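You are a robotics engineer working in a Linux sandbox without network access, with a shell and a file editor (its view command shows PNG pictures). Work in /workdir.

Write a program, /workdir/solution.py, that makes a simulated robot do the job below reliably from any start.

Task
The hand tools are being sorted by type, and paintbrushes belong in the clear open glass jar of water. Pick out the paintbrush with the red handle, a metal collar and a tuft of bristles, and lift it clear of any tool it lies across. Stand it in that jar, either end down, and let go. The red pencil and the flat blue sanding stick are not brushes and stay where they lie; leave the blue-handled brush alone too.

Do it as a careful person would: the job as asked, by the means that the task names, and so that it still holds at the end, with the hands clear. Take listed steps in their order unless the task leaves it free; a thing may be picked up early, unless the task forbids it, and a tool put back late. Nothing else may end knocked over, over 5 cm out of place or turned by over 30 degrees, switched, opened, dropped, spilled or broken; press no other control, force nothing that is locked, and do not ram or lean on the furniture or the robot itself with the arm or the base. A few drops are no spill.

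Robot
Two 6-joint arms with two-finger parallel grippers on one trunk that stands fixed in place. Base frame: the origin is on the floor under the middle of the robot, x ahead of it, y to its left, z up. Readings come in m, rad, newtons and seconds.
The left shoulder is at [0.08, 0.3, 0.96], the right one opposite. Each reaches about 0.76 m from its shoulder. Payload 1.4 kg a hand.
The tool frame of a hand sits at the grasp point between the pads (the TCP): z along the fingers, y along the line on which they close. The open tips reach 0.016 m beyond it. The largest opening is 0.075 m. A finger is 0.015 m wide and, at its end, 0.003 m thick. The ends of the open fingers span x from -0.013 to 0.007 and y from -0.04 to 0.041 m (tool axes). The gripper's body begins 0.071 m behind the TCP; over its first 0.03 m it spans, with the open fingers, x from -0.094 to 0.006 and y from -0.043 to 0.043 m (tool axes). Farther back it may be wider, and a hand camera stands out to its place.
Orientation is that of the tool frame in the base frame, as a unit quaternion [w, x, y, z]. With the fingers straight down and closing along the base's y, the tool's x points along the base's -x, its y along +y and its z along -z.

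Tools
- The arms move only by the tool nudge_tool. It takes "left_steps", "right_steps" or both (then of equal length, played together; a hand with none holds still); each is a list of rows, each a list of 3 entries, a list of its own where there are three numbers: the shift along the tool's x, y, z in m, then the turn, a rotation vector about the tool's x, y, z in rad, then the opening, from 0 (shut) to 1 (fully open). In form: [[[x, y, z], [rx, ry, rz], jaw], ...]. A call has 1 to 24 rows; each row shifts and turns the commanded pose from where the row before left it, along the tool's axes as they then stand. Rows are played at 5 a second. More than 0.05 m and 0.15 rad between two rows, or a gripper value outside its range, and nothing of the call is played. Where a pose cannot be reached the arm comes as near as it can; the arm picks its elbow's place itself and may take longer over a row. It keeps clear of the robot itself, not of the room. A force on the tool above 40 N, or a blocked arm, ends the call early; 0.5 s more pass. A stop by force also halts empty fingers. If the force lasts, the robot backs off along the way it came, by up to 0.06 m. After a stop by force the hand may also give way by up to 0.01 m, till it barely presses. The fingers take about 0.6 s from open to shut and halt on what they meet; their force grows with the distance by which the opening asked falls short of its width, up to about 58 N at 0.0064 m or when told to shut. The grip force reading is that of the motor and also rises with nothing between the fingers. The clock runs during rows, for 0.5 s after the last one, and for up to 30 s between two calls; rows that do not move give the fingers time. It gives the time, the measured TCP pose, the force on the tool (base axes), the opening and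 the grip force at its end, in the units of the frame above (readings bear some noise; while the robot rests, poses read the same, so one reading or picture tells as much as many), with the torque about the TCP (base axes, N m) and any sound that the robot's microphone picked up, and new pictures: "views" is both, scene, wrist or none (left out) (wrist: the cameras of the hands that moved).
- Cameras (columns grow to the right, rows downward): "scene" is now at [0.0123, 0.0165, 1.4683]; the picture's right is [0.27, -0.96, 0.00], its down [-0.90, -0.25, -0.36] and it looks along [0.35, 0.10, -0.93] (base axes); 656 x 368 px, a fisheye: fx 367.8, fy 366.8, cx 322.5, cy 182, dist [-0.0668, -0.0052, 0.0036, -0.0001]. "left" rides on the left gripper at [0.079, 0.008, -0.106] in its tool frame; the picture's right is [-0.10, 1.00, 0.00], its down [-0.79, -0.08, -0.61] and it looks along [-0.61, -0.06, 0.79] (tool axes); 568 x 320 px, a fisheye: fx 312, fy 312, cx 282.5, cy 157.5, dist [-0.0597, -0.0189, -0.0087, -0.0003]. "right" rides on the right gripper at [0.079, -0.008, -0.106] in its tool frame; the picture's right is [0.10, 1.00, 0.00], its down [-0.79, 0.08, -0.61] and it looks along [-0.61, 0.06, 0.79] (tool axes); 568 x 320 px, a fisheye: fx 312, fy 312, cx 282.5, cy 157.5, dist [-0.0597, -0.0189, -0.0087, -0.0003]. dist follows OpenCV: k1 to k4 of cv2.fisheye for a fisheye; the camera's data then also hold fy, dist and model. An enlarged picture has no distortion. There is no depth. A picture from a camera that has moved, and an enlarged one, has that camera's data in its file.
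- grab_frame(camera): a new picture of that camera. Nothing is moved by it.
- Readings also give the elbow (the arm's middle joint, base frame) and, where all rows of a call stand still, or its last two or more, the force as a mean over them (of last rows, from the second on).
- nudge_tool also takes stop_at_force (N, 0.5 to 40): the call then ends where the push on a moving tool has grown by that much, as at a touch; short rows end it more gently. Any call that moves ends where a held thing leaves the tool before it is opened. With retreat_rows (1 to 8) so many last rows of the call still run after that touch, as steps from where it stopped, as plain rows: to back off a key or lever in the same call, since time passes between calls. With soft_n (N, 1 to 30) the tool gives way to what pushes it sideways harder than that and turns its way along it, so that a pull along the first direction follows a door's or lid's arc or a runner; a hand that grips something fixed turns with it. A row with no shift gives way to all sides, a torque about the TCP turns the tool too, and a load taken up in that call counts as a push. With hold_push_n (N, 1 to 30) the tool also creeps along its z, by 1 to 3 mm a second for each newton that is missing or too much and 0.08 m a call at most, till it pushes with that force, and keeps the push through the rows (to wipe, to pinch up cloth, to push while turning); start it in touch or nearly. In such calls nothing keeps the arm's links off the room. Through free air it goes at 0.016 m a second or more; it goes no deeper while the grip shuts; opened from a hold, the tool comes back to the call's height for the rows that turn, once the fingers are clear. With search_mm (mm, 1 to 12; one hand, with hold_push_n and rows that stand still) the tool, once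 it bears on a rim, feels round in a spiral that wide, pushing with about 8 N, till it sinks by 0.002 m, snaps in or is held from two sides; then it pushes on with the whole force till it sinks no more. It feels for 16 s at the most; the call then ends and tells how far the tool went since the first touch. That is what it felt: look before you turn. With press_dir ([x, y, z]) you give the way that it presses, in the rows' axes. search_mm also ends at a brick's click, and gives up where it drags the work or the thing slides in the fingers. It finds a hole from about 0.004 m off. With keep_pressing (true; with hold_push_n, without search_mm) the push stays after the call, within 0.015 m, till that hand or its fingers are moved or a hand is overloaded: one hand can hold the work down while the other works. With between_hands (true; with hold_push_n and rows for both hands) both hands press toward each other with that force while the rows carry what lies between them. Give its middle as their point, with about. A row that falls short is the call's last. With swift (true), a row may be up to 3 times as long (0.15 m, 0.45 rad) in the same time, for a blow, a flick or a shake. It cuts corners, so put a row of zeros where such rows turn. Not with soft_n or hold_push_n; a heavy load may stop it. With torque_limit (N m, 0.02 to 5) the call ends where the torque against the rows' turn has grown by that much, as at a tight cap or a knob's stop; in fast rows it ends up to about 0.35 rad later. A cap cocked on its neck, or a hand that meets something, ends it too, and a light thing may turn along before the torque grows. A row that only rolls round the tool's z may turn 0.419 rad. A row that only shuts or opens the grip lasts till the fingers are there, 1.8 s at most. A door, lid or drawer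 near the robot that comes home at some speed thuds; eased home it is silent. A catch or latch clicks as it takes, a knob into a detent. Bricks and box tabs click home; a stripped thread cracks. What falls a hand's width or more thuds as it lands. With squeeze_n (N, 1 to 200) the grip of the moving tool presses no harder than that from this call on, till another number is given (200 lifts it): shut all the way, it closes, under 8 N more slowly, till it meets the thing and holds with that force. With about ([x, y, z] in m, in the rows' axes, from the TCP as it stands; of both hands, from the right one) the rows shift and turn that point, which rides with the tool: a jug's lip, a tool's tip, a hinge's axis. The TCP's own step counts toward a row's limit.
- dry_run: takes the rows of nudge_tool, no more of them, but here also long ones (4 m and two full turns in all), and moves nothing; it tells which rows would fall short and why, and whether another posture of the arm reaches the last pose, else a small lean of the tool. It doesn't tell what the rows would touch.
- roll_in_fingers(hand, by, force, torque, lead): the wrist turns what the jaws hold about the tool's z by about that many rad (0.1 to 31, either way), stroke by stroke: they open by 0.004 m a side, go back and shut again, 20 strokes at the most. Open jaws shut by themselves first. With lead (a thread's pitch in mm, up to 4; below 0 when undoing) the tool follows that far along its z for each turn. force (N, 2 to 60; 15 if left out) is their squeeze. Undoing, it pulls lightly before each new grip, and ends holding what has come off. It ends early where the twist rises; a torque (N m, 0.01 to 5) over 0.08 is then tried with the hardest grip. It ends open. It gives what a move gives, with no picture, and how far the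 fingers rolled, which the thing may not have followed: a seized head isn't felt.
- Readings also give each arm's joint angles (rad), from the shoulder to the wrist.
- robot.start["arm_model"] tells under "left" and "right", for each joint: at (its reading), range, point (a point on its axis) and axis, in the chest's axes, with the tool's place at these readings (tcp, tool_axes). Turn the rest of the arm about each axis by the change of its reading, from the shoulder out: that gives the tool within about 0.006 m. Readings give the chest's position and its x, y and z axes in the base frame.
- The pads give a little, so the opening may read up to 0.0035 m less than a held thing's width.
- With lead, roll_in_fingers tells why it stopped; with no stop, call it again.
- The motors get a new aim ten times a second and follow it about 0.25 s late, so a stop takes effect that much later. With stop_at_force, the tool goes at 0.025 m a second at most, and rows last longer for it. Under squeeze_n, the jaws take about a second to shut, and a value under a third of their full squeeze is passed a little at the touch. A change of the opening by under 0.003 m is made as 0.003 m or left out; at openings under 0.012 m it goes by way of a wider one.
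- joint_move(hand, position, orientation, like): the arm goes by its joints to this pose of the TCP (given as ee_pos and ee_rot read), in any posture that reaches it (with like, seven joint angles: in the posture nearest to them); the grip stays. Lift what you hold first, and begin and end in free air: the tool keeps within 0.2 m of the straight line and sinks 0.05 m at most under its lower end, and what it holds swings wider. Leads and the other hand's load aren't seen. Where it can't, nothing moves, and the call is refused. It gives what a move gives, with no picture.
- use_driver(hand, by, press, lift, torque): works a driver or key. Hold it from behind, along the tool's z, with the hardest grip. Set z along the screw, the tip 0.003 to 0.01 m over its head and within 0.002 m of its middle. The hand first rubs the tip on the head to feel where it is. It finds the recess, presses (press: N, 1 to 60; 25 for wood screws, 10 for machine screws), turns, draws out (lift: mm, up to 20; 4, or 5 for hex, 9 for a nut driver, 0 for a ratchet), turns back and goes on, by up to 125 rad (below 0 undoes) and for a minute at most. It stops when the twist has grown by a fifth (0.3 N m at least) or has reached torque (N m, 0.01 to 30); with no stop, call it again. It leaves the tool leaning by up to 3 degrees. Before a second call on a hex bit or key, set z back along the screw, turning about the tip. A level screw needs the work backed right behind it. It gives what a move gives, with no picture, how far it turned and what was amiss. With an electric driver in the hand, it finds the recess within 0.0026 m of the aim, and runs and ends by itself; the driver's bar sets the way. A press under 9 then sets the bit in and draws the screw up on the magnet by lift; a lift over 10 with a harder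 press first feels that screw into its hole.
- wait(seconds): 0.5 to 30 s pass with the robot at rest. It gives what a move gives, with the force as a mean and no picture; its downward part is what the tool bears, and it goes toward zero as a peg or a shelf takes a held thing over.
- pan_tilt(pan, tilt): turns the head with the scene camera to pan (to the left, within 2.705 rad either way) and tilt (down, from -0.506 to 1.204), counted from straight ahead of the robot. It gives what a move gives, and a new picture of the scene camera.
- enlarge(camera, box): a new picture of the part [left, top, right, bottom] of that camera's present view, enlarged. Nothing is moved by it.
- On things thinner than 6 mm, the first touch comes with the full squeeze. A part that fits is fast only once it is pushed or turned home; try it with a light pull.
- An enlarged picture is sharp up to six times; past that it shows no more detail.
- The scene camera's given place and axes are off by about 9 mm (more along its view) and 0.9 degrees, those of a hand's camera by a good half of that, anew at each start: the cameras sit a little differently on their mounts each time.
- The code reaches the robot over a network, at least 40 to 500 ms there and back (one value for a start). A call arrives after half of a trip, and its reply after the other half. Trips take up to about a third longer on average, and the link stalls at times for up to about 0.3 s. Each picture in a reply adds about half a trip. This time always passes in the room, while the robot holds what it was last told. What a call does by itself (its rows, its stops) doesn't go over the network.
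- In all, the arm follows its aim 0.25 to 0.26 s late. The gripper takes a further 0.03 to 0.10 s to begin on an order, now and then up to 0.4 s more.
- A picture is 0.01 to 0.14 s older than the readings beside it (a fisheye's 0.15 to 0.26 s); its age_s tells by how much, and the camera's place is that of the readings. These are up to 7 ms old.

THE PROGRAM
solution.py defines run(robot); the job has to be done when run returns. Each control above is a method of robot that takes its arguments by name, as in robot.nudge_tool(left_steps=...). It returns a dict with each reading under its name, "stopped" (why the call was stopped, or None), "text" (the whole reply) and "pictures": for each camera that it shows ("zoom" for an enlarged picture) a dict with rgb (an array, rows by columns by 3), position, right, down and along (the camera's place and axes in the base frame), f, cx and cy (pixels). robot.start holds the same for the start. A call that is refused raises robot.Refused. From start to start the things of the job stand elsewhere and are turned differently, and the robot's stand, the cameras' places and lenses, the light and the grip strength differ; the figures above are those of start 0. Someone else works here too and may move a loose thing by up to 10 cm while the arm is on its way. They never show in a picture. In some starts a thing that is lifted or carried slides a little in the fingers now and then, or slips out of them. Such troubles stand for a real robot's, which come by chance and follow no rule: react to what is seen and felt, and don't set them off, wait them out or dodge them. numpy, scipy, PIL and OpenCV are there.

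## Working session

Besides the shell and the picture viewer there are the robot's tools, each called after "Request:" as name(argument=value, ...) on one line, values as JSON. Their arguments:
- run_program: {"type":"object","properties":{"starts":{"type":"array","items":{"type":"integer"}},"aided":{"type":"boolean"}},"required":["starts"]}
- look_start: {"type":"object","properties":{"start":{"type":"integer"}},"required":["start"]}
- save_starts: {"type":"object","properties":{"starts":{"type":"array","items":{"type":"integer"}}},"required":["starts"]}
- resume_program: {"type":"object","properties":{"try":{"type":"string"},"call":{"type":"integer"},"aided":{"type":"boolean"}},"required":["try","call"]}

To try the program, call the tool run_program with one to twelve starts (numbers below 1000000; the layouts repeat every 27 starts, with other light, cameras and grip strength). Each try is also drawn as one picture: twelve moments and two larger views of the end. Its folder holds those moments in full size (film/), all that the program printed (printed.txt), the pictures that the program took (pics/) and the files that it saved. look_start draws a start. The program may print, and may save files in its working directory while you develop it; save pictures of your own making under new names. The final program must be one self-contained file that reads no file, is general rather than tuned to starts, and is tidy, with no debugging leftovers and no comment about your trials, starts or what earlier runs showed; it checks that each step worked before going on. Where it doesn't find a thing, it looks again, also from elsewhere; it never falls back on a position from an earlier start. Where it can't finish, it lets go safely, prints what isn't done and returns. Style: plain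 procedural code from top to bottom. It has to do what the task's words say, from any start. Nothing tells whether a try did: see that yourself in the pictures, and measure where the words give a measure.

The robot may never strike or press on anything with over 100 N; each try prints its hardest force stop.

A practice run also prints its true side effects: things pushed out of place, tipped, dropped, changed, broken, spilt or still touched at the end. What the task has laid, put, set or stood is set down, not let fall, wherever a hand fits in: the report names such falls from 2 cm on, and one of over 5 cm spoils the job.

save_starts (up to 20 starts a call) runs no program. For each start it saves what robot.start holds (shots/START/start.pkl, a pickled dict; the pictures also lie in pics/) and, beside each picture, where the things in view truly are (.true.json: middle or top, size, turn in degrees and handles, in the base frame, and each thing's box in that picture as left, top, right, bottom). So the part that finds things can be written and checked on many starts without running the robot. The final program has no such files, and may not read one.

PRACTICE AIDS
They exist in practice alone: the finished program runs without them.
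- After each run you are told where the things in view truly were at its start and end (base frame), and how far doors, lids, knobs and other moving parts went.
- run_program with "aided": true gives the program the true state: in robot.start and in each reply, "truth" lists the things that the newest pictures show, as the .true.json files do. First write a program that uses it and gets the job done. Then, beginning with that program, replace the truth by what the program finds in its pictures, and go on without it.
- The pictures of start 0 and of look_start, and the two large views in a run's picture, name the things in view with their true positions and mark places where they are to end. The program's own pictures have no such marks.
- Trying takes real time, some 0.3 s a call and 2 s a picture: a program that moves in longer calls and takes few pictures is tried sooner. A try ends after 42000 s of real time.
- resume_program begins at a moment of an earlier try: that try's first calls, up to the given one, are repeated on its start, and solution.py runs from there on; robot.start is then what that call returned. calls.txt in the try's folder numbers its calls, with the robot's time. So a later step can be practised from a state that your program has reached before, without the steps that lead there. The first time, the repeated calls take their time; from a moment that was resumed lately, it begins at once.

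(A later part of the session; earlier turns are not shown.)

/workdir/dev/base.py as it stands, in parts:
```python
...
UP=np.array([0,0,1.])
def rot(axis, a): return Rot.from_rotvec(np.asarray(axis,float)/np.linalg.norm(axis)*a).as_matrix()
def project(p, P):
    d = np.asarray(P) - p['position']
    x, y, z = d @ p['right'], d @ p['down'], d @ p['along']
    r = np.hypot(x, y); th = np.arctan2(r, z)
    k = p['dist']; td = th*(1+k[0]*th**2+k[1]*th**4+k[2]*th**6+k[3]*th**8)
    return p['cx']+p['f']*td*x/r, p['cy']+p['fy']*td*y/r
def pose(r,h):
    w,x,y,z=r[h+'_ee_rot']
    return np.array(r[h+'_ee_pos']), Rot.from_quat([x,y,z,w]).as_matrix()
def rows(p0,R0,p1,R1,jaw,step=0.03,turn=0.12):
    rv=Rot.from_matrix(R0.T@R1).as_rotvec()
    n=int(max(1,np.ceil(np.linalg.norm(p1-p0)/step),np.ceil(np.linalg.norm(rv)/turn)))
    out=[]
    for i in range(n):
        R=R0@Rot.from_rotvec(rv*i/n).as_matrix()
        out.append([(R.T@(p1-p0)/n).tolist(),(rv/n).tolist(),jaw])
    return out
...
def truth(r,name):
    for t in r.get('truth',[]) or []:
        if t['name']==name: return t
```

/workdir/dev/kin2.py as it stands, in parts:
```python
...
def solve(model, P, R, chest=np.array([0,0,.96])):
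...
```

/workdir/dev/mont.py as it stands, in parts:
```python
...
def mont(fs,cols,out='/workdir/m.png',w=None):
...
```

View /workdir/m.png

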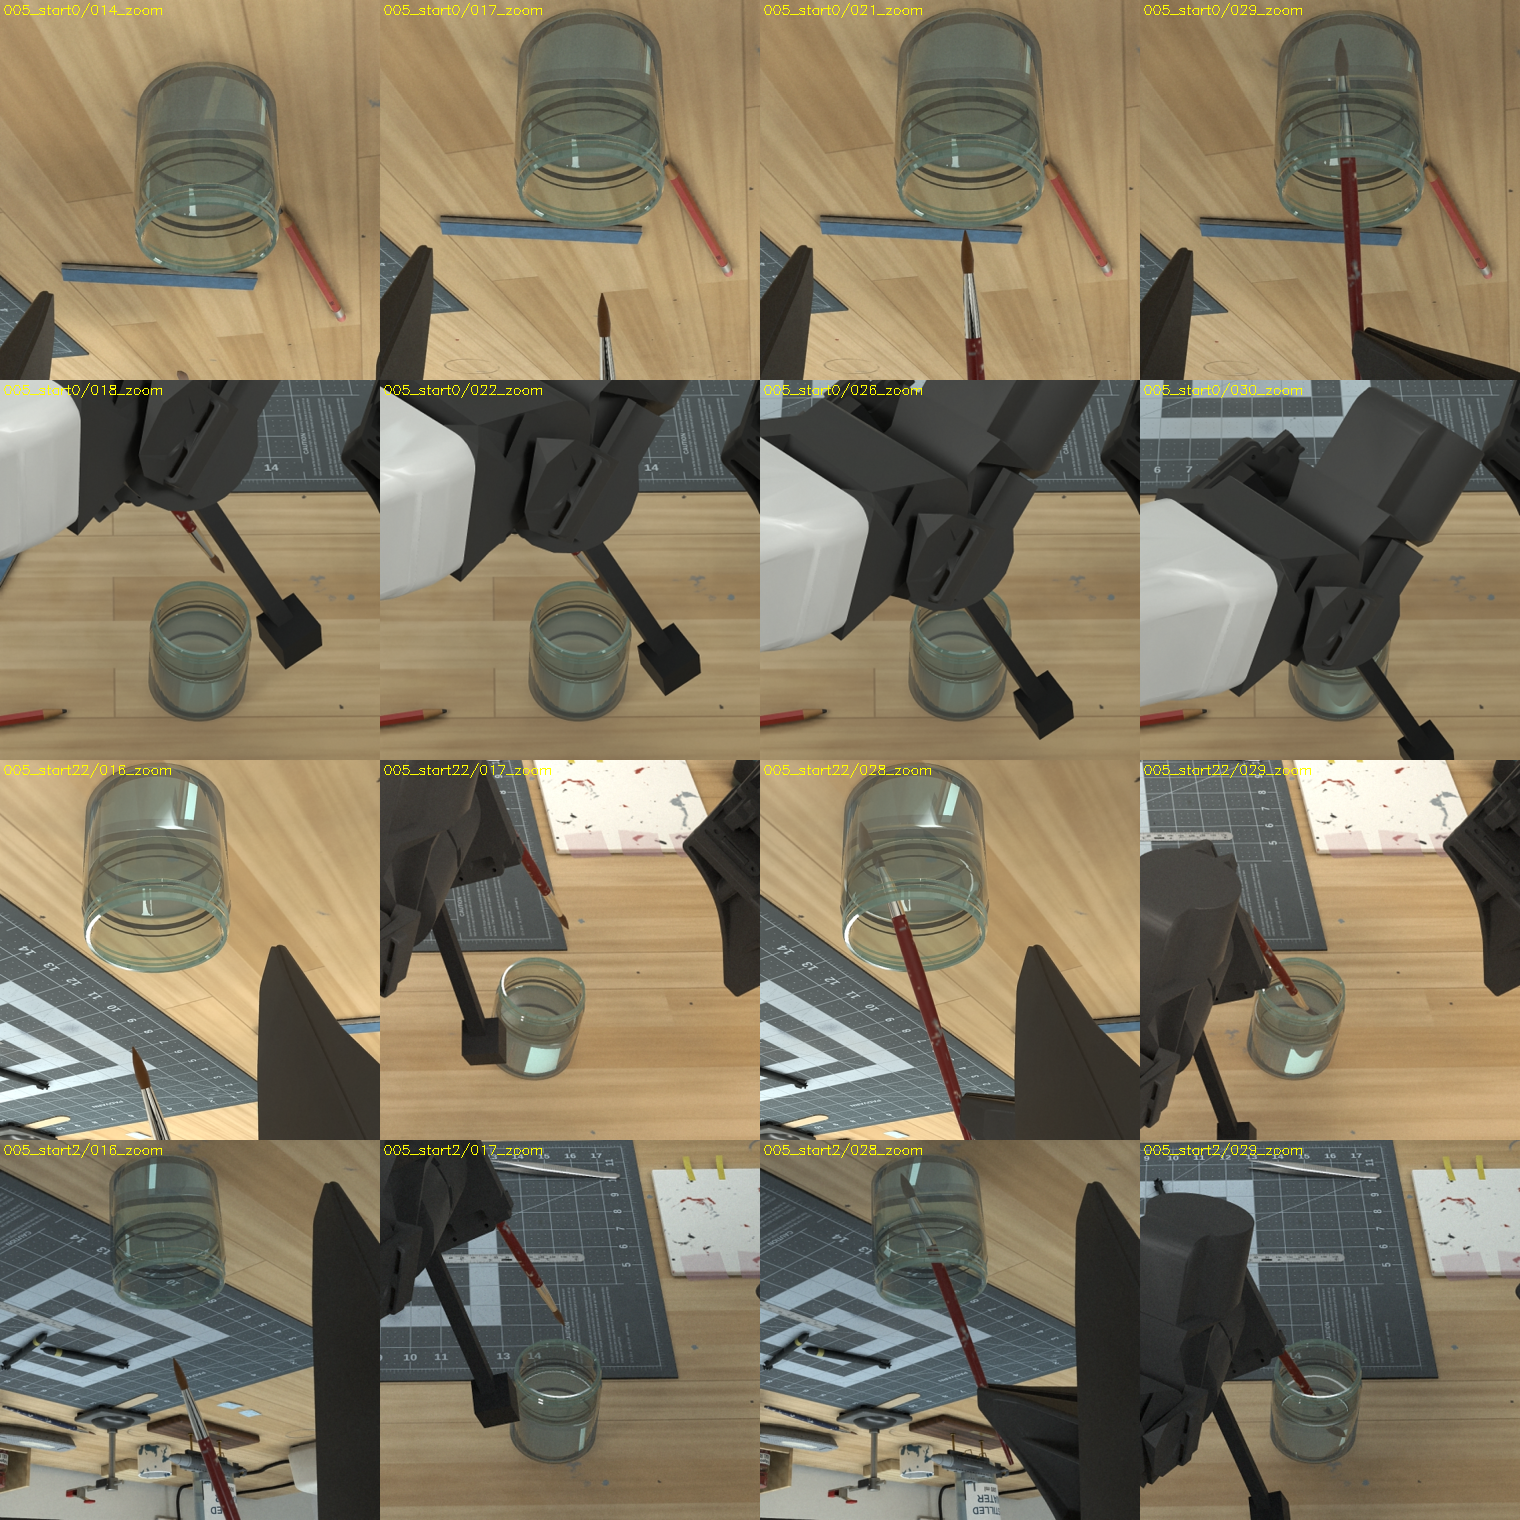

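```bash
cd /workdir; cp dev/base.py solution.py; sed -n '/^J=/,/return np.where/p' dev/kin2.py >> solution.py; cat >> solution.py <<'EOF'
import json
def zoom(robot,cam,p,P,half):
    u,v=project(p,P)
    H,W=p['rgb'].shape[:2]
    u=np.clip(u,half,W-half); v=np.clip(v,half,H-half)
    return robot.enlarge(camera=cam,box=[int(u-half),int(v-half),int(u+half),int(v+half)])
def run(robot):
    D={}
    def keep(tag,r,cam):
        D[tag]=dict(pic=r['pictures'][cam],truth=r.get('truth'),read={k:v for k,v in r.items() if k.startswith(('left_','right_'))})
    keep('start_left',robot.start,'left'); keep('start_right',robot.start,'right')
    r = robot.pan_tilt(pan=0.0, tilt=0.85); keep('scene',r,'scene')
    sc=r['pictures']['scene']
    c=np.array(truth(r,'red paintbrush')['centre']); jar=np.array(truth(r,'rinse jar')['centre']); pen=np.array(truth(r,'pencil')['centre'])
    keep('survey',zoom(robot,'scene',sc,[0.58,0,0.8],150),'zoom')
    keep('brush',zoom(robot,'scene',sc,(c+pen)/2,62),'zoom')
    keep('jar',zoom(robot,'scene',sc,jar,55),'zoom')
    d=np.array([0,-1.,0]); t=np.radians(15); b=np.radians(20)
    up=np.array([-np.sin(t),0,np.cos(t)])
    z=-up*np.cos(b)+d*np.sin(b); x=d*np.cos(b)+up*np.sin(b)
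    R=np.c_[x,np.cross(z,x),z]
    g=c-d*0.045
    def go(p,R,jaw,tag,step=0.03,h='left',**kw):
        nonlocal r
        cp,cR=pose(r,h)
        rs=rows(cp,cR,p,R,jaw,step)
        for i in range(0,len(rs),24):
            r=robot.nudge_tool(**{h+'_steps':rs[i:i+24]},**kw)
    go(g-z*0.08,R,0.4,'pre',views='wrist'); keep('pre',r,'left')
    go(g-z*0.035,R,0.4,'pre',views='wrist'); keep('pre2',r,'left')
    rim=np.array([jar[0],jar[1],0.872])
    pr=robot.start['pictures']['right']; p0,R0=pose(robot.start,'right')
    camT=R0.T@(pr['position']-p0); CT=R0.T@np.c_[pr['right'],pr['down'],pr['along']]
    P=[];Rs=[];sc_=[]
    for az in range(200,290,10):
      for el in (15,25,35):
        back=np.array([np.cos(np.radians(az))*np.cos(np.radians(el)),np.sin(np.radians(az))*np.cos(np.radians(el)),np.sin(np.radians(el))])
        al=-back; rt=np.cross(UP,al); rt/=np.linalg.norm(rt); C=np.c_[rt,np.cross(al,rt),al]@rot([1,0,0],np.radians(-12))
        Rs.append(C@CT.T); P.append(rim+back*0.29-Rs[-1]@camT); sc_.append(-abs(az-260)-abs(el-25))
    room,q=solve(robot.start['arm_model']['right'],np.array(P),Rot.from_matrix(Rs))
    k=np.argmax(np.where(room>0.25,sc_,-999)); print('watch',k//3*10+200,k%3,room[k],P[k])
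    go(np.array([p0[0],p0[1]-0.04,0.97]),R0,1.0,'rup',h='right')
    go(P[k],Rs[k],1.0,'right',h='right',views='wrist'); keep('watch',r,'right')
    keep('watchz',zoom(robot,'right',r['pictures']['right'],rim+UP*0.02,110),'zoom')
    pickle.dump(D,open('data.pkl','wb'))
EOF
```

```text
(no output)
```

Request:
run_program(starts=[28,29,30,31,32,33,34,35,36,38,39,40], aided=true)

```text
start 28: the program ran to its end; ended at 12 s after 9 calls; force stops 0; side effects: none; picture: runs/006_start28/film.png
truly, at the start (base frame, m): red paintbrush middle [0.57, 0.098, 0.809], turned -90.0 degrees; rinse jar middle [0.47, -0.061, 0.836], turned -45.0 degrees; pencil middle [0.46, 0.12, 0.804], turned -80.0 degrees; sanding stick middle [0.57, 0.1, 0.803], turned -20.0 degrees; lilac tape piece middle [0.812, -0.281, 0.807], its own corners [[0.79, -0.264, 0.813], [0.791, -0.3, 0.812], [0.836, -0.298, 0.806], [0.834, -0.262, 0.806]], 100% lying open; lilac tape piece middle [0.813, -0.33, 0.807], its own corners [[0.793, -0.31, 0.812], [0.79, -0.346, 0.813], [0.835, -0.35, 0.806], [0.837, -0.314, 0.806]], 100% lying open
truly, at the end (base frame, m): red paintbrush middle [0.57, 0.098, 0.809], turned -90.0 degrees; rinse jar middle [0.47, -0.061, 0.836], turned -45.0 degrees; sanding stick middle [0.57, 0.1, 0.803], turned -20.0 degrees; pencil middle [0.46, 0.12, 0.804], turned -80.0 degrees; cutting mat top [0.84, 0.0, 0.802], turned -90.0 degrees; model torpedo middle [0.872, 0.032, 0.806], turned -77.0 degrees; decal middle [0.89, 0.295, 0.801], its own corners [[0.879, 0.309, 0.802], [0.882, 0.279, 0.802], [0.902, 0.281, 0.8], [0.899, 0.311, 0.8]], 100% lying open; steel rule middle [0.835, -0.099, 0.802], turned -90.0 degrees; model torpedo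 middle [0.9, -0.023, 0.806], turned -165.0 degrees; decal middle [0.895, 0.345, 0.801], its own corners [[0.887, 0.361, 0.801], [0.883, 0.332, 0.801], [0.903, 0.329, 0.801], [0.907, 0.358, 0.801]], 100% lying open; lilac tape piece middle [0.812, -0.281, 0.807], its own corners [[0.79, -0.264, 0.813], [0.791, -0.3, 0.812], [0.836, -0.298, 0.806], [0.834, -0.262, 0.806]], 100% lying open; wooden stirring stick middle [0.987, 0.189, 0.803], turned -83.0 degrees
watch 260 1 0.4834883679249864 [ 0.4482 -0.1926  0.9623]

start 29: the program ran to its end; ended at 12 s after 9 calls; force stops 0; side effects: none; picture: runs/006_start29/film.png
truly, at the start (base frame, m): red paintbrush middle [0.62, 0.148, 0.809], turned -90.0 degrees; rinse jar middle [0.675, -0.086, 0.836], turned 140.0 degrees; pencil middle [0.51, 0.17, 0.804], turned -80.0 degrees; sanding stick middle [0.62, 0.15, 0.803], turned -20.0 degrees
truly, at the end (base frame, m): red paintbrush middle [0.62, 0.148, 0.809], turned -90.0 degrees; rinse jar middle [0.675, -0.086, 0.836], turned 140.0 degrees; sanding stick middle [0.62, 0.15, 0.803], turned -20.0 degrees; pencil middle [0.51, 0.17, 0.804], turned -80.0 degrees; lilac tape piece middle [0.862, -0.231, 0.807], its own corners [[0.84, -0.214, 0.813], [0.841, -0.25, 0.812], [0.886, -0.248, 0.806], [0.884, -0.212, 0.806]], 100% lying open; cutting mat top [0.89, 0.05, 0.802], turned -90.0 degrees; lilac tape piece middle [0.863, -0.28, 0.807], its own corners [[0.843, -0.26, 0.812], [0.84, -0.296, 0.813], [0.885, -0.3, 0.806], [0.887, -0.264, 0.806]], 100% lying open; model torpedo middle [0.922, 0.082, 0.806], turned -77.0 degrees; lilac tape piece middle [0.861, -0.328, 0.807], its own corners [[0.839, -0.311, 0.813], [0.84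, -0.347, 0.813], [0.885, -0.345, 0.806], [0.883, -0.309, 0.806]], 100% lying open; decal middle [0.94, 0.345, 0.801], its own corners [[0.929, 0.359, 0.802], [0.932, 0.329, 0.802], [0.952, 0.331, 0.8], [0.949, 0.361, 0.8]], 100% lying open; steel rule middle [0.885, -0.049, 0.802], turned -90.0 degrees; model torpedo middle [0.95, 0.027, 0.806], turned -165.0 degrees; decal middle [0.945, 0.395, 0.801], its own corners [[0.937, 0.411, 0.801], [0.933, 0.382, 0.801], [0.953, 0.379, 0.801], [0.957, 0.408, 0.801]], 100% lying open; white tile top [0.935, -0.278, 0.806], turned -90.0 degrees; wooden stirring stick middle [1.037, 0.239, 0.803], turned -83.0 degrees; airbrush power button middle [0.936, -0.414, 0.866], slid to -0.0 (shut 0.0, open 0.002)
truly, parts that move: airbrush power button slides from 0 (shut) to 2 (open) mm: -0 at the start, -0 to -0 on the way, -0 at the end
watch 230 1 0.6245607398958103 [ 0.5885 -0.1886  0.9615]

start 30: the program ran to its end; ended at 12 s after 9 calls; force stops 0; side effects: none; picture: runs/006_start30/film.png
truly, at the start (base frame, m): red paintbrush middle [0.62, 0.098, 0.809], turned -90.0 degrees; rinse jar middle [0.506, -0.091, 0.836], turned 151.0 degrees; pencil middle [0.51, 0.12, 0.804], turned -80.0 degrees; sanding stick middle [0.62, 0.1, 0.803], turned -20.0 degrees
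truly, at the end (base frame, m): red paintbrush middle [0.62, 0.098, 0.809], turned -90.0 degrees; rinse jar middle [0.506, -0.091, 0.836], turned 151.0 degrees; sanding stick middle [0.62, 0.1, 0.803], turned -20.0 degrees; pencil middle [0.51, 0.12, 0.804], turned -80.0 degrees; cutting mat top [0.89, 0.0, 0.802], turned -90.0 degrees; model torpedo middle [0.922, 0.032, 0.806], turned -77.0 degrees; decal middle [0.94, 0.295, 0.801], its own corners [[0.929, 0.309, 0.802], [0.932, 0.279, 0.802], [0.952, 0.281, 0.8], [0.949, 0.311, 0.8]], 100% lying open; steel rule middle [0.885, -0.099, 0.802], turned -90.0 degrees; model torpedo middle [0.95, -0.023, 0.806], turned -165.0 degrees; decal middle [0.945, 0.345, 0.801], its own corners [[0.937, 0.361, 0.801], [0.933, 0.332, 0.801], [0.953, 0.329, 0.801], [0.957, 0.358, 0.801]], 100% lying open; lilac tape piece middle [0.862, -0.281, 0.807], its own corners [[0.84, -0.264, 0.813], [0.841, -0.3, 0.812], [0.886, -0.298, 0.806], [0.884, -0.262, 0.806]], 100% lying open; wooden stirring stick middle [1.037, 0.189, 0.803], turned -83.0 degrees; part holder middle [1.057, 0.202, 0.84], turned -81.0 degrees
watch 260 1 0.343803727360227 [ 0.4832 -0.2231  0.9619]

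start 31: the program ran to its end; ended at 13 s after 9 calls; force stops 0; side effects: none; picture: runs/006_start31/film.png
truly, at the start (base frame, m): red paintbrush middle [0.62, 0.148, 0.809], turned -90.0 degrees; rinse jar middle [0.481, -0.055, 0.836], turned 163.0 degrees; pencil middle [0.51, 0.17, 0.804], turned -80.0 degrees; sanding stick middle [0.62, 0.15, 0.803], turned -20.0 degrees
truly, at the end (base frame, m): red paintbrush middle [0.62, 0.148, 0.809], turned -90.0 degrees; rinse jar middle [0.481, -0.055, 0.836], turned 163.0 degrees; sanding stick middle [0.62, 0.15, 0.803], turned -20.0 degrees; pencil middle [0.51, 0.17, 0.804], turned -80.0 degrees; cutting mat top [0.89, 0.05, 0.802], turned -90.0 degrees; model torpedo middle [0.922, 0.082, 0.806], turned -77.0 degrees; decal middle [0.94, 0.345, 0.801], its own corners [[0.929, 0.359, 0.802], [0.932, 0.329, 0.802], [0.952, 0.331, 0.8], [0.949, 0.361, 0.8]], 100% lying open; steel rule middle [0.885, -0.049, 0.802], turned -90.0 degrees; model torpedo middle [0.95, 0.027, 0.806], turned -165.0 degrees; decal middle [0.945, 0.395, 0.801], its own corners [[0.937, 0.411, 0.801], [0.933, 0.382, 0.801], [0.953, 0.379, 0.801], [0.957, 0.408, 0.801]], 100% lying open; wooden stirring stick middle [1.037, 0.239, 0.803], turned -83.0 degrees; lilac tape piece middle [0.862, -0.231, 0.807], its own corners [[0.84, -0.214, 0.813], [0.841, -0.25, 0.812], [0.886, -0.248, 0.806], [0.884, -0.212, 0.806]], 100% lying open; lilac tape piece middle [0.863, -0.28, 0.807], its own corners [[0.843, -0.26, 0.812], [0.84, -0.296, 0.813], [0.885, -0.3, 0.806], [0.887, -0.264, 0.806]], 100% lying open
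watch 260 1 0.4804140545547644 [ 0.4572 -0.1854  0.9633]

start 32: the program ran to its end; ended at 11 s after 9 calls; force stops 0; side effects: none; picture: runs/006_start32/film.png
truly, at the start (base frame, m): red paintbrush middle [0.62, 0.148, 0.809], turned -90.0 degrees; rinse jar middle [0.589, -0.162, 0.836], turned -14.0 degrees; pencil middle [0.51, 0.17, 0.804], turned -80.0 degrees; sanding stick middle [0.62, 0.15, 0.803], turned -20.0 degrees
truly, at the end (base frame, m): red paintbrush middle [0.62, 0.148, 0.809], turned -90.0 degrees; rinse jar middle [0.589, -0.162, 0.836], turned -14.0 degrees; sanding stick middle [0.62, 0.15, 0.803], turned -20.0 degrees; pencil middle [0.51, 0.17, 0.804], turned -80.0 degrees; cutting mat top [0.89, 0.05, 0.802], turned -90.0 degrees; model torpedo middle [0.922, 0.082, 0.806], turned -77.0 degrees; decal middle [0.94, 0.345, 0.801], its own corners [[0.929, 0.359, 0.802], [0.932, 0.329, 0.802], [0.952, 0.331, 0.8], [0.949, 0.361, 0.8]], 100% lying open; steel rule middle [0.885, -0.049, 0.802], turned -90.0 degrees; model torpedo middle [0.95, 0.027, 0.806], turned -165.0 degrees; lilac tape piece middle [0.863, -0.28, 0.807], its own corners [[0.843, -0.26, 0.812], [0.84, -0.296, 0.813], [0.885, -0.3, 0.806], [0.887, -0.264, 0.806]], 100% lying open; decal middle [0.945, 0.395, 0.801], its own corners [[0.937, 0.411, 0.801], [0.933, 0.382, 0.801], [0.953, 0.379, 0.801], [0.957, 0.408, 0.801]], 100% lying open; lilac tape piece middle [0.861, -0.328, 0.807], its own corners [[0.839, -0.311, 0.813], [0.84, -0.347, 0.813], [0.885, -0.345, 0.806], [0.883, -0.309, 0.806]], 100% lying open; lilac tape piece middle [0.862, -0.231, 0.807], its own corners [[0.84, -0.214, 0.813], [0.841, -0.25, 0.812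], [0.886, -0.248, 0.806], [0.884, -0.212, 0.806]], 100% lying open; wooden stirring stick middle [1.037, 0.239, 0.803], turned -83.0 degrees; part holder middle [1.057, 0.252, 0.84], turned -81.0 degrees
watch 240 1 0.5218910917344346 [ 0.5213 -0.2771  0.9627]

start 33: the program ran to its end; ended at 15 s after 9 calls; force stops 0; side effects: none; picture: runs/006_start33/film.png
truly, at the start (base frame, m): red paintbrush middle [0.57, 0.098, 0.809], turned -90.0 degrees; rinse jar middle [0.553, -0.217, 0.836], turned 176.0 degrees; pencil middle [0.46, 0.12, 0.804], turned -80.0 degrees; sanding stick middle [0.57, 0.1, 0.803], turned -20.0 degrees; lilac tape piece middle [0.812, -0.281, 0.807], its own corners [[0.79, -0.264, 0.813], [0.791, -0.3, 0.812], [0.836, -0.298, 0.806], [0.834, -0.262, 0.806]], 100% lying open; lilac tape piece middle [0.813, -0.33, 0.807], its own corners [[0.793, -0.31, 0.812], [0.79, -0.346, 0.813], [0.835, -0.35, 0.806], [0.837, -0.314, 0.806]], 100% lying open; lilac tape piece middle [0.811, -0.378, 0.807], its own corners [[0.789, -0.361, 0.813], [0.79, -0.397, 0.813], [0.835, -0.395, 0.806], [0.833, -0.359, 0.806]], 100% lying open
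truly, at the end (base frame, m): red paintbrush middle [0.57, 0.098, 0.809], turned -90.0 degrees; rinse jar middle [0.553, -0.217, 0.836], turned 176.0 degrees; sanding stick middle [0.57, 0.1, 0.803], turned -20.0 degrees; pencil middle [0.46, 0.12, 0.804], turned -80.0 degrees; cutting mat top [0.84, 0.0, 0.802], turned -90.0 degrees; model torpedo middle [0.872, 0.032, 0.806], turned -77.0 degrees; decal middle [0.89, 0.295, 0.801], its own corners [[0.879, 0.309, 0.802], [0.882, 0.279, 0.802], [0.902, 0.281, 0.8], [0.899, 0.311, 0.8]], 100% lying open; lilac tape piece middle [0.813, -0.33, 0.807], its own corners [[0.793, -0.31, 0.812], [0.79, -0.346, 0.813], [0.835, -0.35, 0.806], [0.837, -0.314, 0.806]], 100% lying open; lilac tape piece middle [0.811, -0.378, 0.807], its own corners [[0.789, -0.361, 0.813], [0.79, -0.397, 0.813], [0.835, -0.395, 0.806], [0.833, -0.359, 0.806]], 100% lying open; lilac tape piece middle [0.812, -0.281, 0.807], its own corners [[0.79, -0.264, 0.813], [0.791, -0.3, 0.812], [0.836, -0.298, 0.806], [0.834, -0.262, 0.806]], 100% lying open; steel rule middle [0.835, -0.099, 0.802], turned -90.0 degrees; model torpedo middle [0.9, -0.023, 0.806], turned -165.0 degrees; decal middle [0.895, 0.345, 0.801], its own corners [[0.887, 0.361, 0.801], [0.883, 0.332, 0.801], [0.903, 0.329, 0.801], [0.907, 0.358, 0.801]], 100% lying open; wooden stirring stick middle [0.987, 0.189, 0.803], turned -83.0 degrees; white tile top [0.885, -0.328, 0.806], turned -90.0 degrees; airbrush power button middle [0.886, -0.464, 0.866], slid to -0.0 (shut 0.0, open 0.002)
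truly, parts that move: airbrush power button slides from 0 (shut) to 2 (open) mm: -0 at the start, -0 to -0 on the way, -0 at the end
watch 240 1 0.4531122138448216 [ 0.487  -0.3327  0.9629]

start 34: the program ran to its end; ended at 11 s after 9 calls; force stops 0; side effects: none; picture: runs/006_start34/film.png
truly, at the start (base frame, m): red paintbrush middle [0.62, 0.148, 0.809], turned -90.0 degrees; rinse jar middle [0.508, 0.01, 0.836], turned -3.0 degrees; pencil middle [0.51, 0.17, 0.804], turned -80.0 degrees; sanding stick middle [0.62, 0.15, 0.803], turned -20.0 degrees
truly, at the end (base frame, m): red paintbrush middle [0.62, 0.148, 0.809], turned -90.0 degrees; rinse jar middle [0.508, 0.01, 0.836], turned -3.0 degrees; sanding stick middle [0.62, 0.15, 0.803], turned -20.0 degrees; pencil middle [0.51, 0.17, 0.804], turned -80.0 degrees; cutting mat top [0.89, 0.05, 0.802], turned -90.0 degrees; model torpedo middle [0.922, 0.082, 0.806], turned -77.0 degrees; decal middle [0.94, 0.345, 0.801], its own corners [[0.929, 0.359, 0.802], [0.932, 0.329, 0.802], [0.952, 0.331, 0.8], [0.949, 0.361, 0.8]], 100% lying open; steel rule middle [0.885, -0.049, 0.802], turned -90.0 degrees; model torpedo middle [0.95, 0.027, 0.806], turned -165.0 degrees; decal middle [0.945, 0.395, 0.801], its own corners [[0.937, 0.411, 0.801], [0.933, 0.382, 0.801], [0.953, 0.379, 0.801], [0.957, 0.408, 0.801]], 100% lying open; wooden stirring stick middle [1.037, 0.239, 0.803], turned -83.0 degrees; part holder middle [1.057, 0.252, 0.84], turned -81.0 degrees
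watch 260 1 0.5244235721662411 [ 0.4843 -0.1207  0.9626]

start 35: the program ran to its end; ended at 11 s after 9 calls; force stops 0; side effects: none; picture: runs/006_start35/film.png
truly, at the start (base frame, m): red paintbrush middle [0.57, 0.148, 0.809], turned -90.0 degrees; rinse jar middle [0.551, -0.137, 0.836], turned -157.0 degrees; pencil middle [0.46, 0.17, 0.804], turned -80.0 degrees; sanding stick middle [0.57, 0.15, 0.803], turned -20.0 degrees; lilac tape piece middle [0.811, -0.328, 0.807], its own corners [[0.789, -0.311, 0.813], [0.79, -0.347, 0.813], [0.835, -0.345, 0.806], [0.833, -0.309, 0.806]], 100% lying open; lilac tape piece middle [0.813, -0.28, 0.807], its own corners [[0.793, -0.26, 0.812], [0.79, -0.296, 0.813], [0.835, -0.3, 0.806], [0.837, -0.264, 0.806]], 100% lying open; lilac tape piece middle [0.812, -0.231, 0.807], its own corners [[0.79, -0.214, 0.813], [0.791, -0.25, 0.812], [0.836, -0.248, 0.806], [0.834, -0.212, 0.806]], 100% lying open
truly, at the end (base frame, m): red paintbrush middle [0.57, 0.148, 0.809], turned -90.0 degrees; rinse jar middle [0.551, -0.137, 0.836], turned -157.0 degrees; sanding stick middle [0.57, 0.15, 0.803], turned -20.0 degrees; pencil middle [0.46, 0.17, 0.804], turned -80.0 degrees; cutting mat top [0.84, 0.05, 0.802], turned -90.0 degrees; model torpedo middle [0.872, 0.082, 0.806], turned -77.0 degrees; lilac tape piece middle [0.813, -0.28, 0.807], its own corners [[0.793, -0.26, 0.812], [0.79, -0.296, 0.813], [0.835, -0.3, 0.806], [0.837, -0.264, 0.806]], 100% lying open; lilac tape piece middle [0.812, -0.231, 0.807], its own corners [[0.79, -0.214, 0.813], [0.791, -0.25, 0.812], [0.836, -0.248, 0.806], [0.834, -0.212, 0.806]], 100% lying open; lilac tape piece middle [0.811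, -0.328, 0.807], its own corners [[0.789, -0.311, 0.813], [0.79, -0.347, 0.813], [0.835, -0.345, 0.806], [0.833, -0.309, 0.806]], 100% lying open; decal middle [0.89, 0.345, 0.801], its own corners [[0.879, 0.359, 0.802], [0.882, 0.329, 0.802], [0.902, 0.331, 0.8], [0.899, 0.361, 0.8]], 100% lying open; steel rule middle [0.835, -0.049, 0.802], turned -90.0 degrees; model torpedo middle [0.9, 0.027, 0.806], turned -165.0 degrees; decal middle [0.895, 0.395, 0.801], its own corners [[0.887, 0.411, 0.801], [0.883, 0.382, 0.801], [0.903, 0.379, 0.801], [0.907, 0.408, 0.801]], 100% lying open; white tile top [0.885, -0.278, 0.806], turned -90.0 degrees; wooden stirring stick middle [0.987, 0.239, 0.803], turned -83.0 degrees; part holder middle [1.007, 0.252, 0.84], turned -81.0 degrees
watch 250 1 0.3984942805167351 [ 0.5052 -0.2618  0.9636]

start 36: the program ran to its end; ended at 14 s after 9 calls; force stops 0; side effects: none; picture: runs/006_start36/film.png
truly, at the start (base frame, m): red paintbrush middle [0.57, 0.098, 0.809], turned -90.0 degrees; rinse jar middle [0.474, -0.151, 0.836], turned -132.0 degrees; pencil middle [0.46, 0.12, 0.804], turned -80.0 degrees; sanding stick middle [0.57, 0.1, 0.803], turned -20.0 degrees; lilac tape piece middle [0.812, -0.281, 0.807], its own corners [[0.79, -0.264, 0.813], [0.791, -0.3, 0.812], [0.836, -0.298, 0.806], [0.834, -0.262, 0.806]], 100% lying open; lilac tape piece middle [0.813, -0.33, 0.807], its own corners [[0.793, -0.31, 0.812], [0.79, -0.346, 0.813], [0.835, -0.35, 0.806], [0.837, -0.314, 0.806]], 100% lying open; lilac tape piece middle [0.811, -0.378, 0.807], its own corners [[0.789, -0.361, 0.813], [0.79, -0.397, 0.813], [0.835, -0.395, 0.806], [0.833, -0.359, 0.806]], 100% lying open
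truly, at the end (base frame, m): red paintbrush middle [0.57, 0.098, 0.809], turned -90.0 degrees; rinse jar middle [0.474, -0.151, 0.836], turned -132.0 degrees; sanding stick middle [0.57, 0.1, 0.803], turned -20.0 degrees; pencil middle [0.46, 0.12, 0.804], turned -80.0 degrees; cutting mat top [0.84, 0.0, 0.802], turned -90.0 degrees; model torpedo middle [0.872, 0.032, 0.806], turned -77.0 degrees; decal middle [0.89, 0.295, 0.801], its own corners [[0.879, 0.309, 0.802], [0.882, 0.279, 0.802], [0.902, 0.281, 0.8], [0.899, 0.311, 0.8]], 100% lying open; steel rule middle [0.835, -0.099, 0.802], turned -90.0 degrees; model torpedo middle [0.9, -0.023, 0.806], turned -165.0 degrees; decal middle [0.895, 0.345, 0.801], its own corners [[0.887, 0.361, 0.801], [0.883, 0.332, 0.801], [0.903, 0.329, 0.801], [0.907, 0.358, 0.801]], 100% lying open; lilac tape piece middle [0.812, -0.281, 0.807], its own corners [[0.79, -0.264, 0.813], [0.791, -0.3, 0.812], [0.836, -0.298, 0.806], [0.834, -0.262, 0.806]], 100% lying open; lilac tape piece middle [0.813, -0.33, 0.807], its own corners [[0.793, -0.31, 0.812], [0.79, -0.346, 0.813], [0.835, -0.35, 0.806], [0.837, -0.314, 0.806]], 100% lying open; lilac tape piece middle [0.811, -0.378, 0.807], its own corners [[0.789, -0.361, 0.813], [0.79, -0.397, 0.813], [0.835, -0.395, 0.806], [0.833, -0.359, 0.806]], 100% lying open; wooden stirring stick middle [0.987, 0.189, 0.803], turned -83.0 degrees
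watch 260 1 0.262821311115665 [ 0.4503 -0.2819  0.9629]

start 38: the program ran to its end; ended at 11 s after 9 calls; force stops 0; side effects: none; picture: runs/006_start38/film.png
truly, at the start (base frame, m): red paintbrush middle [0.62, 0.098, 0.809], turned -90.0 degrees; rinse jar middle [0.618, -0.084, 0.836], turned -36.0 degrees; pencil middle [0.51, 0.12, 0.804], turned -80.0 degrees; sanding stick middle [0.62, 0.1, 0.803], turned -20.0 degrees
truly, at the end (base frame, m): red paintbrush middle [0.62, 0.098, 0.809], turned -90.0 degrees; rinse jar middle [0.618, -0.084, 0.836], turned -36.0 degrees; sanding stick middle [0.62, 0.1, 0.803], turned -20.0 degrees; pencil middle [0.51, 0.12, 0.804], turned -80.0 degrees; cutting mat top [0.89, 0.0, 0.802], turned -90.0 degrees; model torpedo middle [0.922, 0.032, 0.806], turned -77.0 degrees; lilac tape piece middle [0.862, -0.281, 0.807], its own corners [[0.84, -0.264, 0.813], [0.841, -0.3, 0.812], [0.886, -0.298, 0.806], [0.884, -0.262, 0.806]], 100% lying open; decal middle [0.94, 0.295, 0.801], its own corners [[0.929, 0.309, 0.802], [0.932, 0.279, 0.802], [0.952, 0.281, 0.8], [0.949, 0.311, 0.8]], 100% lying open; lilac tape piece middle [0.863, -0.33, 0.807], its own corners [[0.843, -0.31, 0.812], [0.84, -0.346, 0.813], [0.885, -0.35, 0.806], [0.887, -0.314, 0.806]], 100% lying open; steel rule middle [0.885, -0.099, 0.802], turned -90.0 degrees; model torpedo middle [0.95, -0.023, 0.806], turned -165.0 degrees; lilac tape piece middle [0.861, -0.378, 0.807], its own corners [[0.839, -0.361, 0.813], [0.84, -0.397, 0.813], [0.885, -0.395, 0.806], [0.883, -0.359, 0.806]], 100% lying open; decal middle [0.945, 0.345, 0.801], its own corners [[0.937, 0.361, 0.801], [0.933, 0.332, 0.801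], [0.953, 0.329, 0.801], [0.957, 0.358, 0.801]], 100% lying open; white tile top [0.935, -0.328, 0.806], turned -90.0 degrees; wooden stirring stick middle [1.037, 0.189, 0.803], turned -83.0 degrees
watch 240 1 0.5809668262835977 [ 0.5522 -0.2004  0.9624]

start 39: the program ran to its end; ended at 13 s after 9 calls; force stops 0; side effects: none; picture: runs/006_start39/film.png
truly, at the start (base frame, m): red paintbrush middle [0.57, 0.098, 0.809], turned -90.0 degrees; rinse jar middle [0.466, -0.135, 0.836], turned 166.0 degrees; pencil middle [0.46, 0.12, 0.804], turned -80.0 degrees; sanding stick middle [0.57, 0.1, 0.803], turned -20.0 degrees; lilac tape piece middle [0.812, -0.281, 0.807], its own corners [[0.79, -0.264, 0.813], [0.791, -0.3, 0.812], [0.836, -0.298, 0.806], [0.834, -0.262, 0.806]], 100% lying open; lilac tape piece middle [0.813, -0.33, 0.807], its own corners [[0.793, -0.31, 0.812], [0.79, -0.346, 0.813], [0.835, -0.35, 0.806], [0.837, -0.314, 0.806]], 100% lying open; lilac tape piece middle [0.811, -0.378, 0.807], its own corners [[0.789, -0.361, 0.813], [0.79, -0.397, 0.813], [0.835, -0.395, 0.806], [0.833, -0.359, 0.806]], 100% lying open
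truly, at the end (base frame, m): red paintbrush middle [0.57, 0.098, 0.809], turned -90.0 degrees; rinse jar middle [0.466, -0.135, 0.836], turned 166.0 degrees; sanding stick middle [0.57, 0.1, 0.803], turned -20.0 degrees; pencil middle [0.46, 0.12, 0.804], turned -80.0 degrees; cutting mat top [0.84, 0.0, 0.802], turned -90.0 degrees; model torpedo middle [0.872, 0.032, 0.806], turned -77.0 degrees; decal middle [0.89, 0.295, 0.801], its own corners [[0.879, 0.309, 0.802], [0.882, 0.279, 0.802], [0.902, 0.281, 0.8], [0.899, 0.311, 0.8]], 100% lying open; steel rule middle [0.835, -0.099, 0.802], turned -90.0 degrees; model torpedo middle [0.9, -0.023, 0.806], turned -165.0 degrees; decal middle [0.895, 0.345, 0.801], its own corners [[0.887, 0.361, 0.801], [0.883, 0.332, 0.801], [0.903, 0.329, 0.801], [0.907, 0.358, 0.801]], 100% lying open; lilac tape piece middle [0.812, -0.281, 0.807], its own corners [[0.79, -0.264, 0.813], [0.791, -0.3, 0.812], [0.836, -0.298, 0.806], [0.834, -0.262, 0.806]], 100% lying open; lilac tape piece middle [0.813, -0.33, 0.807], its own corners [[0.793, -0.31, 0.812], [0.79, -0.346, 0.813], [0.835, -0.35, 0.806], [0.837, -0.314, 0.806]], 100% lying open; lilac tape piece middle [0.811, -0.378, 0.807], its own corners [[0.789, -0.361, 0.813], [0.79, -0.397, 0.813], [0.835, -0.395, 0.806], [0.833, -0.359, 0.806]], 100% lying open; wooden stirring stick middle [0.987, 0.189, 0.803], turned -83.0 degrees; part holder middle [1.007, 0.202, 0.84], turned -81.0 degrees
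watch 260 1 0.3121688441452828 [ 0.4439 -0.2666  0.9627]

start 40: the program ran to its end; ended at 14 s after 9 calls; force stops 0; side effects: none; picture: runs/006_start40/film.png
truly, at the start (base frame, m): red paintbrush middle [0.62, 0.098, 0.809], turned -90.0 degrees; rinse jar middle [0.685, -0.021, 0.836], turned -43.0 degrees; pencil middle [0.51, 0.12, 0.804], turned -80.0 degrees; sanding stick middle [0.62, 0.1, 0.803], turned -20.0 degrees
truly, at the end (base frame, m): red paintbrush middle [0.62, 0.098, 0.809], turned -90.0 degrees; rinse jar middle [0.685, -0.021, 0.836], turned -43.0 degrees; sanding stick middle [0.62, 0.1, 0.803], turned -20.0 degrees; pencil middle [0.51, 0.12, 0.804], turned -80.0 degrees; cutting mat top [0.89, 0.0, 0.802], turned -90.0 degrees; model torpedo middle [0.922, 0.032, 0.806], turned -77.0 degrees; steel rule middle [0.885, -0.099, 0.802], turned -90.0 degrees; lilac tape piece middle [0.862, -0.281, 0.807], its own corners [[0.84, -0.264, 0.813], [0.841, -0.3, 0.812], [0.886, -0.298, 0.806], [0.884, -0.262, 0.806]], 100% lying open; decal middle [0.94, 0.295, 0.801], its own corners [[0.929, 0.309, 0.802], [0.932, 0.279, 0.802], [0.952, 0.281, 0.8], [0.949, 0.311, 0.8]], 100% lying open; lilac tape piece middle [0.863, -0.33, 0.807], its own corners [[0.843, -0.31, 0.812], [0.84, -0.346, 0.813], [0.885, -0.35, 0.806], [0.887, -0.314, 0.806]], 100% lying open; model torpedo middle [0.95, -0.023, 0.806], turned -165.0 degrees; decal middle [0.945, 0.345, 0.801], its own corners [[0.937, 0.361, 0.801], [0.933, 0.332, 0.801], [0.953, 0.329, 0.801], [0.957, 0.358, 0.801]], 100% lying open; lilac tape piece middle [0.861, -0.378, 0.807], its own corners [[0.839, -0.361, 0.813], [0.84, -0.397, 0.813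], [0.885, -0.395, 0.806], [0.883, -0.359, 0.806]], 100% lying open; wooden stirring stick middle [1.037, 0.189, 0.803], turned -83.0 degrees; white tile top [0.935, -0.328, 0.806], turned -90.0 degrees; part holder middle [1.057, 0.202, 0.84], turned -81.0 degrees
watch 230 1 0.573027953608561 [ 0.5992 -0.1236  0.962 ]
```

```bash
cd /workdir/dev; cat > data.py <<'EOF'
import pickle,glob,re
def load():
    out={}
    for f in sorted(glob.glob('/workdir/runs/*/data.pkl')):
        out[int(re.search(r'start(\d+)',f).group(1))]=pickle.load(open(f,'rb'))
    return out
def T(e,name):
    return [t for t in e['truth'] if t['name']==name][0]
EOF
python3 -c "
from data import *; from mont import mont
D=load(); print(list(D))
ims=[]
for k in list(D)[::2]:
    ims+=[D[k][t]['pic']['rgb'][...,::-1].copy() for t in ('survey','jar','watchz')]
mont(ims,6,w=260)
"
```

```text
[28, 29, 30, 31, 32, 33, 34, 35, 36, 38, 39, 40]
```

View /workdir/m.png

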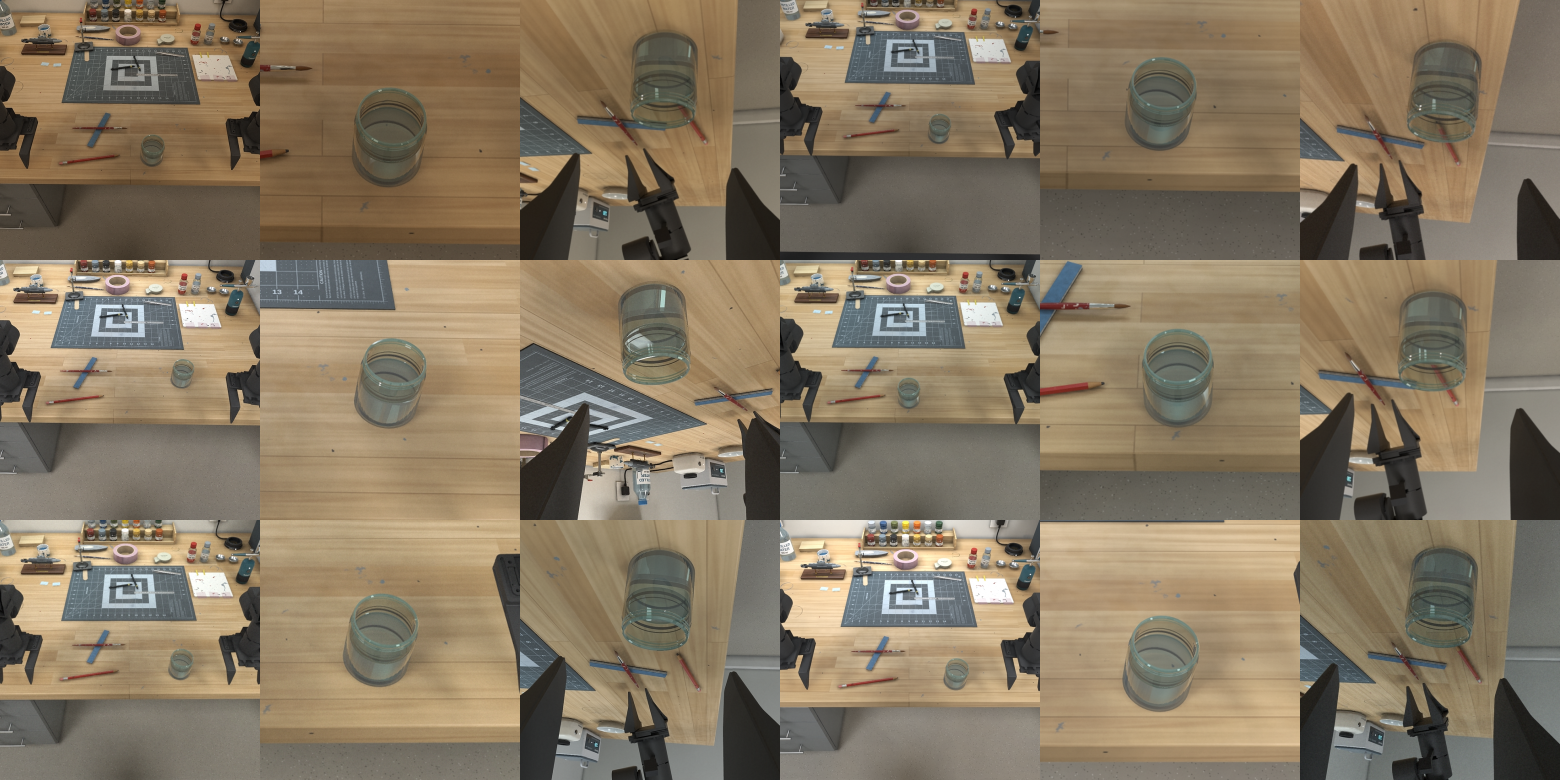

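```bash
cd /workdir/dev; python3 -c "
from data import *; from mont import mont
import numpy as np, cv2
D=load()
ims=[]
for k,t in [(29,'jar'),(40,'watchz'),(28,'jar')]:
    im=D[k][t]['pic']['rgb']; im=im[100:520,120:540] if t=='jar' else im[0:420,120:540]
    L=np.log(cv2.GaussianBlur(im.astype(np.float32),(0,0),1.2)+4)
    a=L[...,0]-L[...,1]; g=2*L[...,1]-L[...,0]-L[...,2]
    f=lambda x,lo,hi: cv2.cvtColor(np.clip((x-lo)/(hi-lo)*255,0,255).astype(np.uint8),cv2.COLOR_GRAY2BGR)
    ims+=[im[...,::-1].copy(),f(a,-.3,.4),f(g,-.1,.4)]
mont(ims,3,w=420)
"
```

```text
(no output)
```

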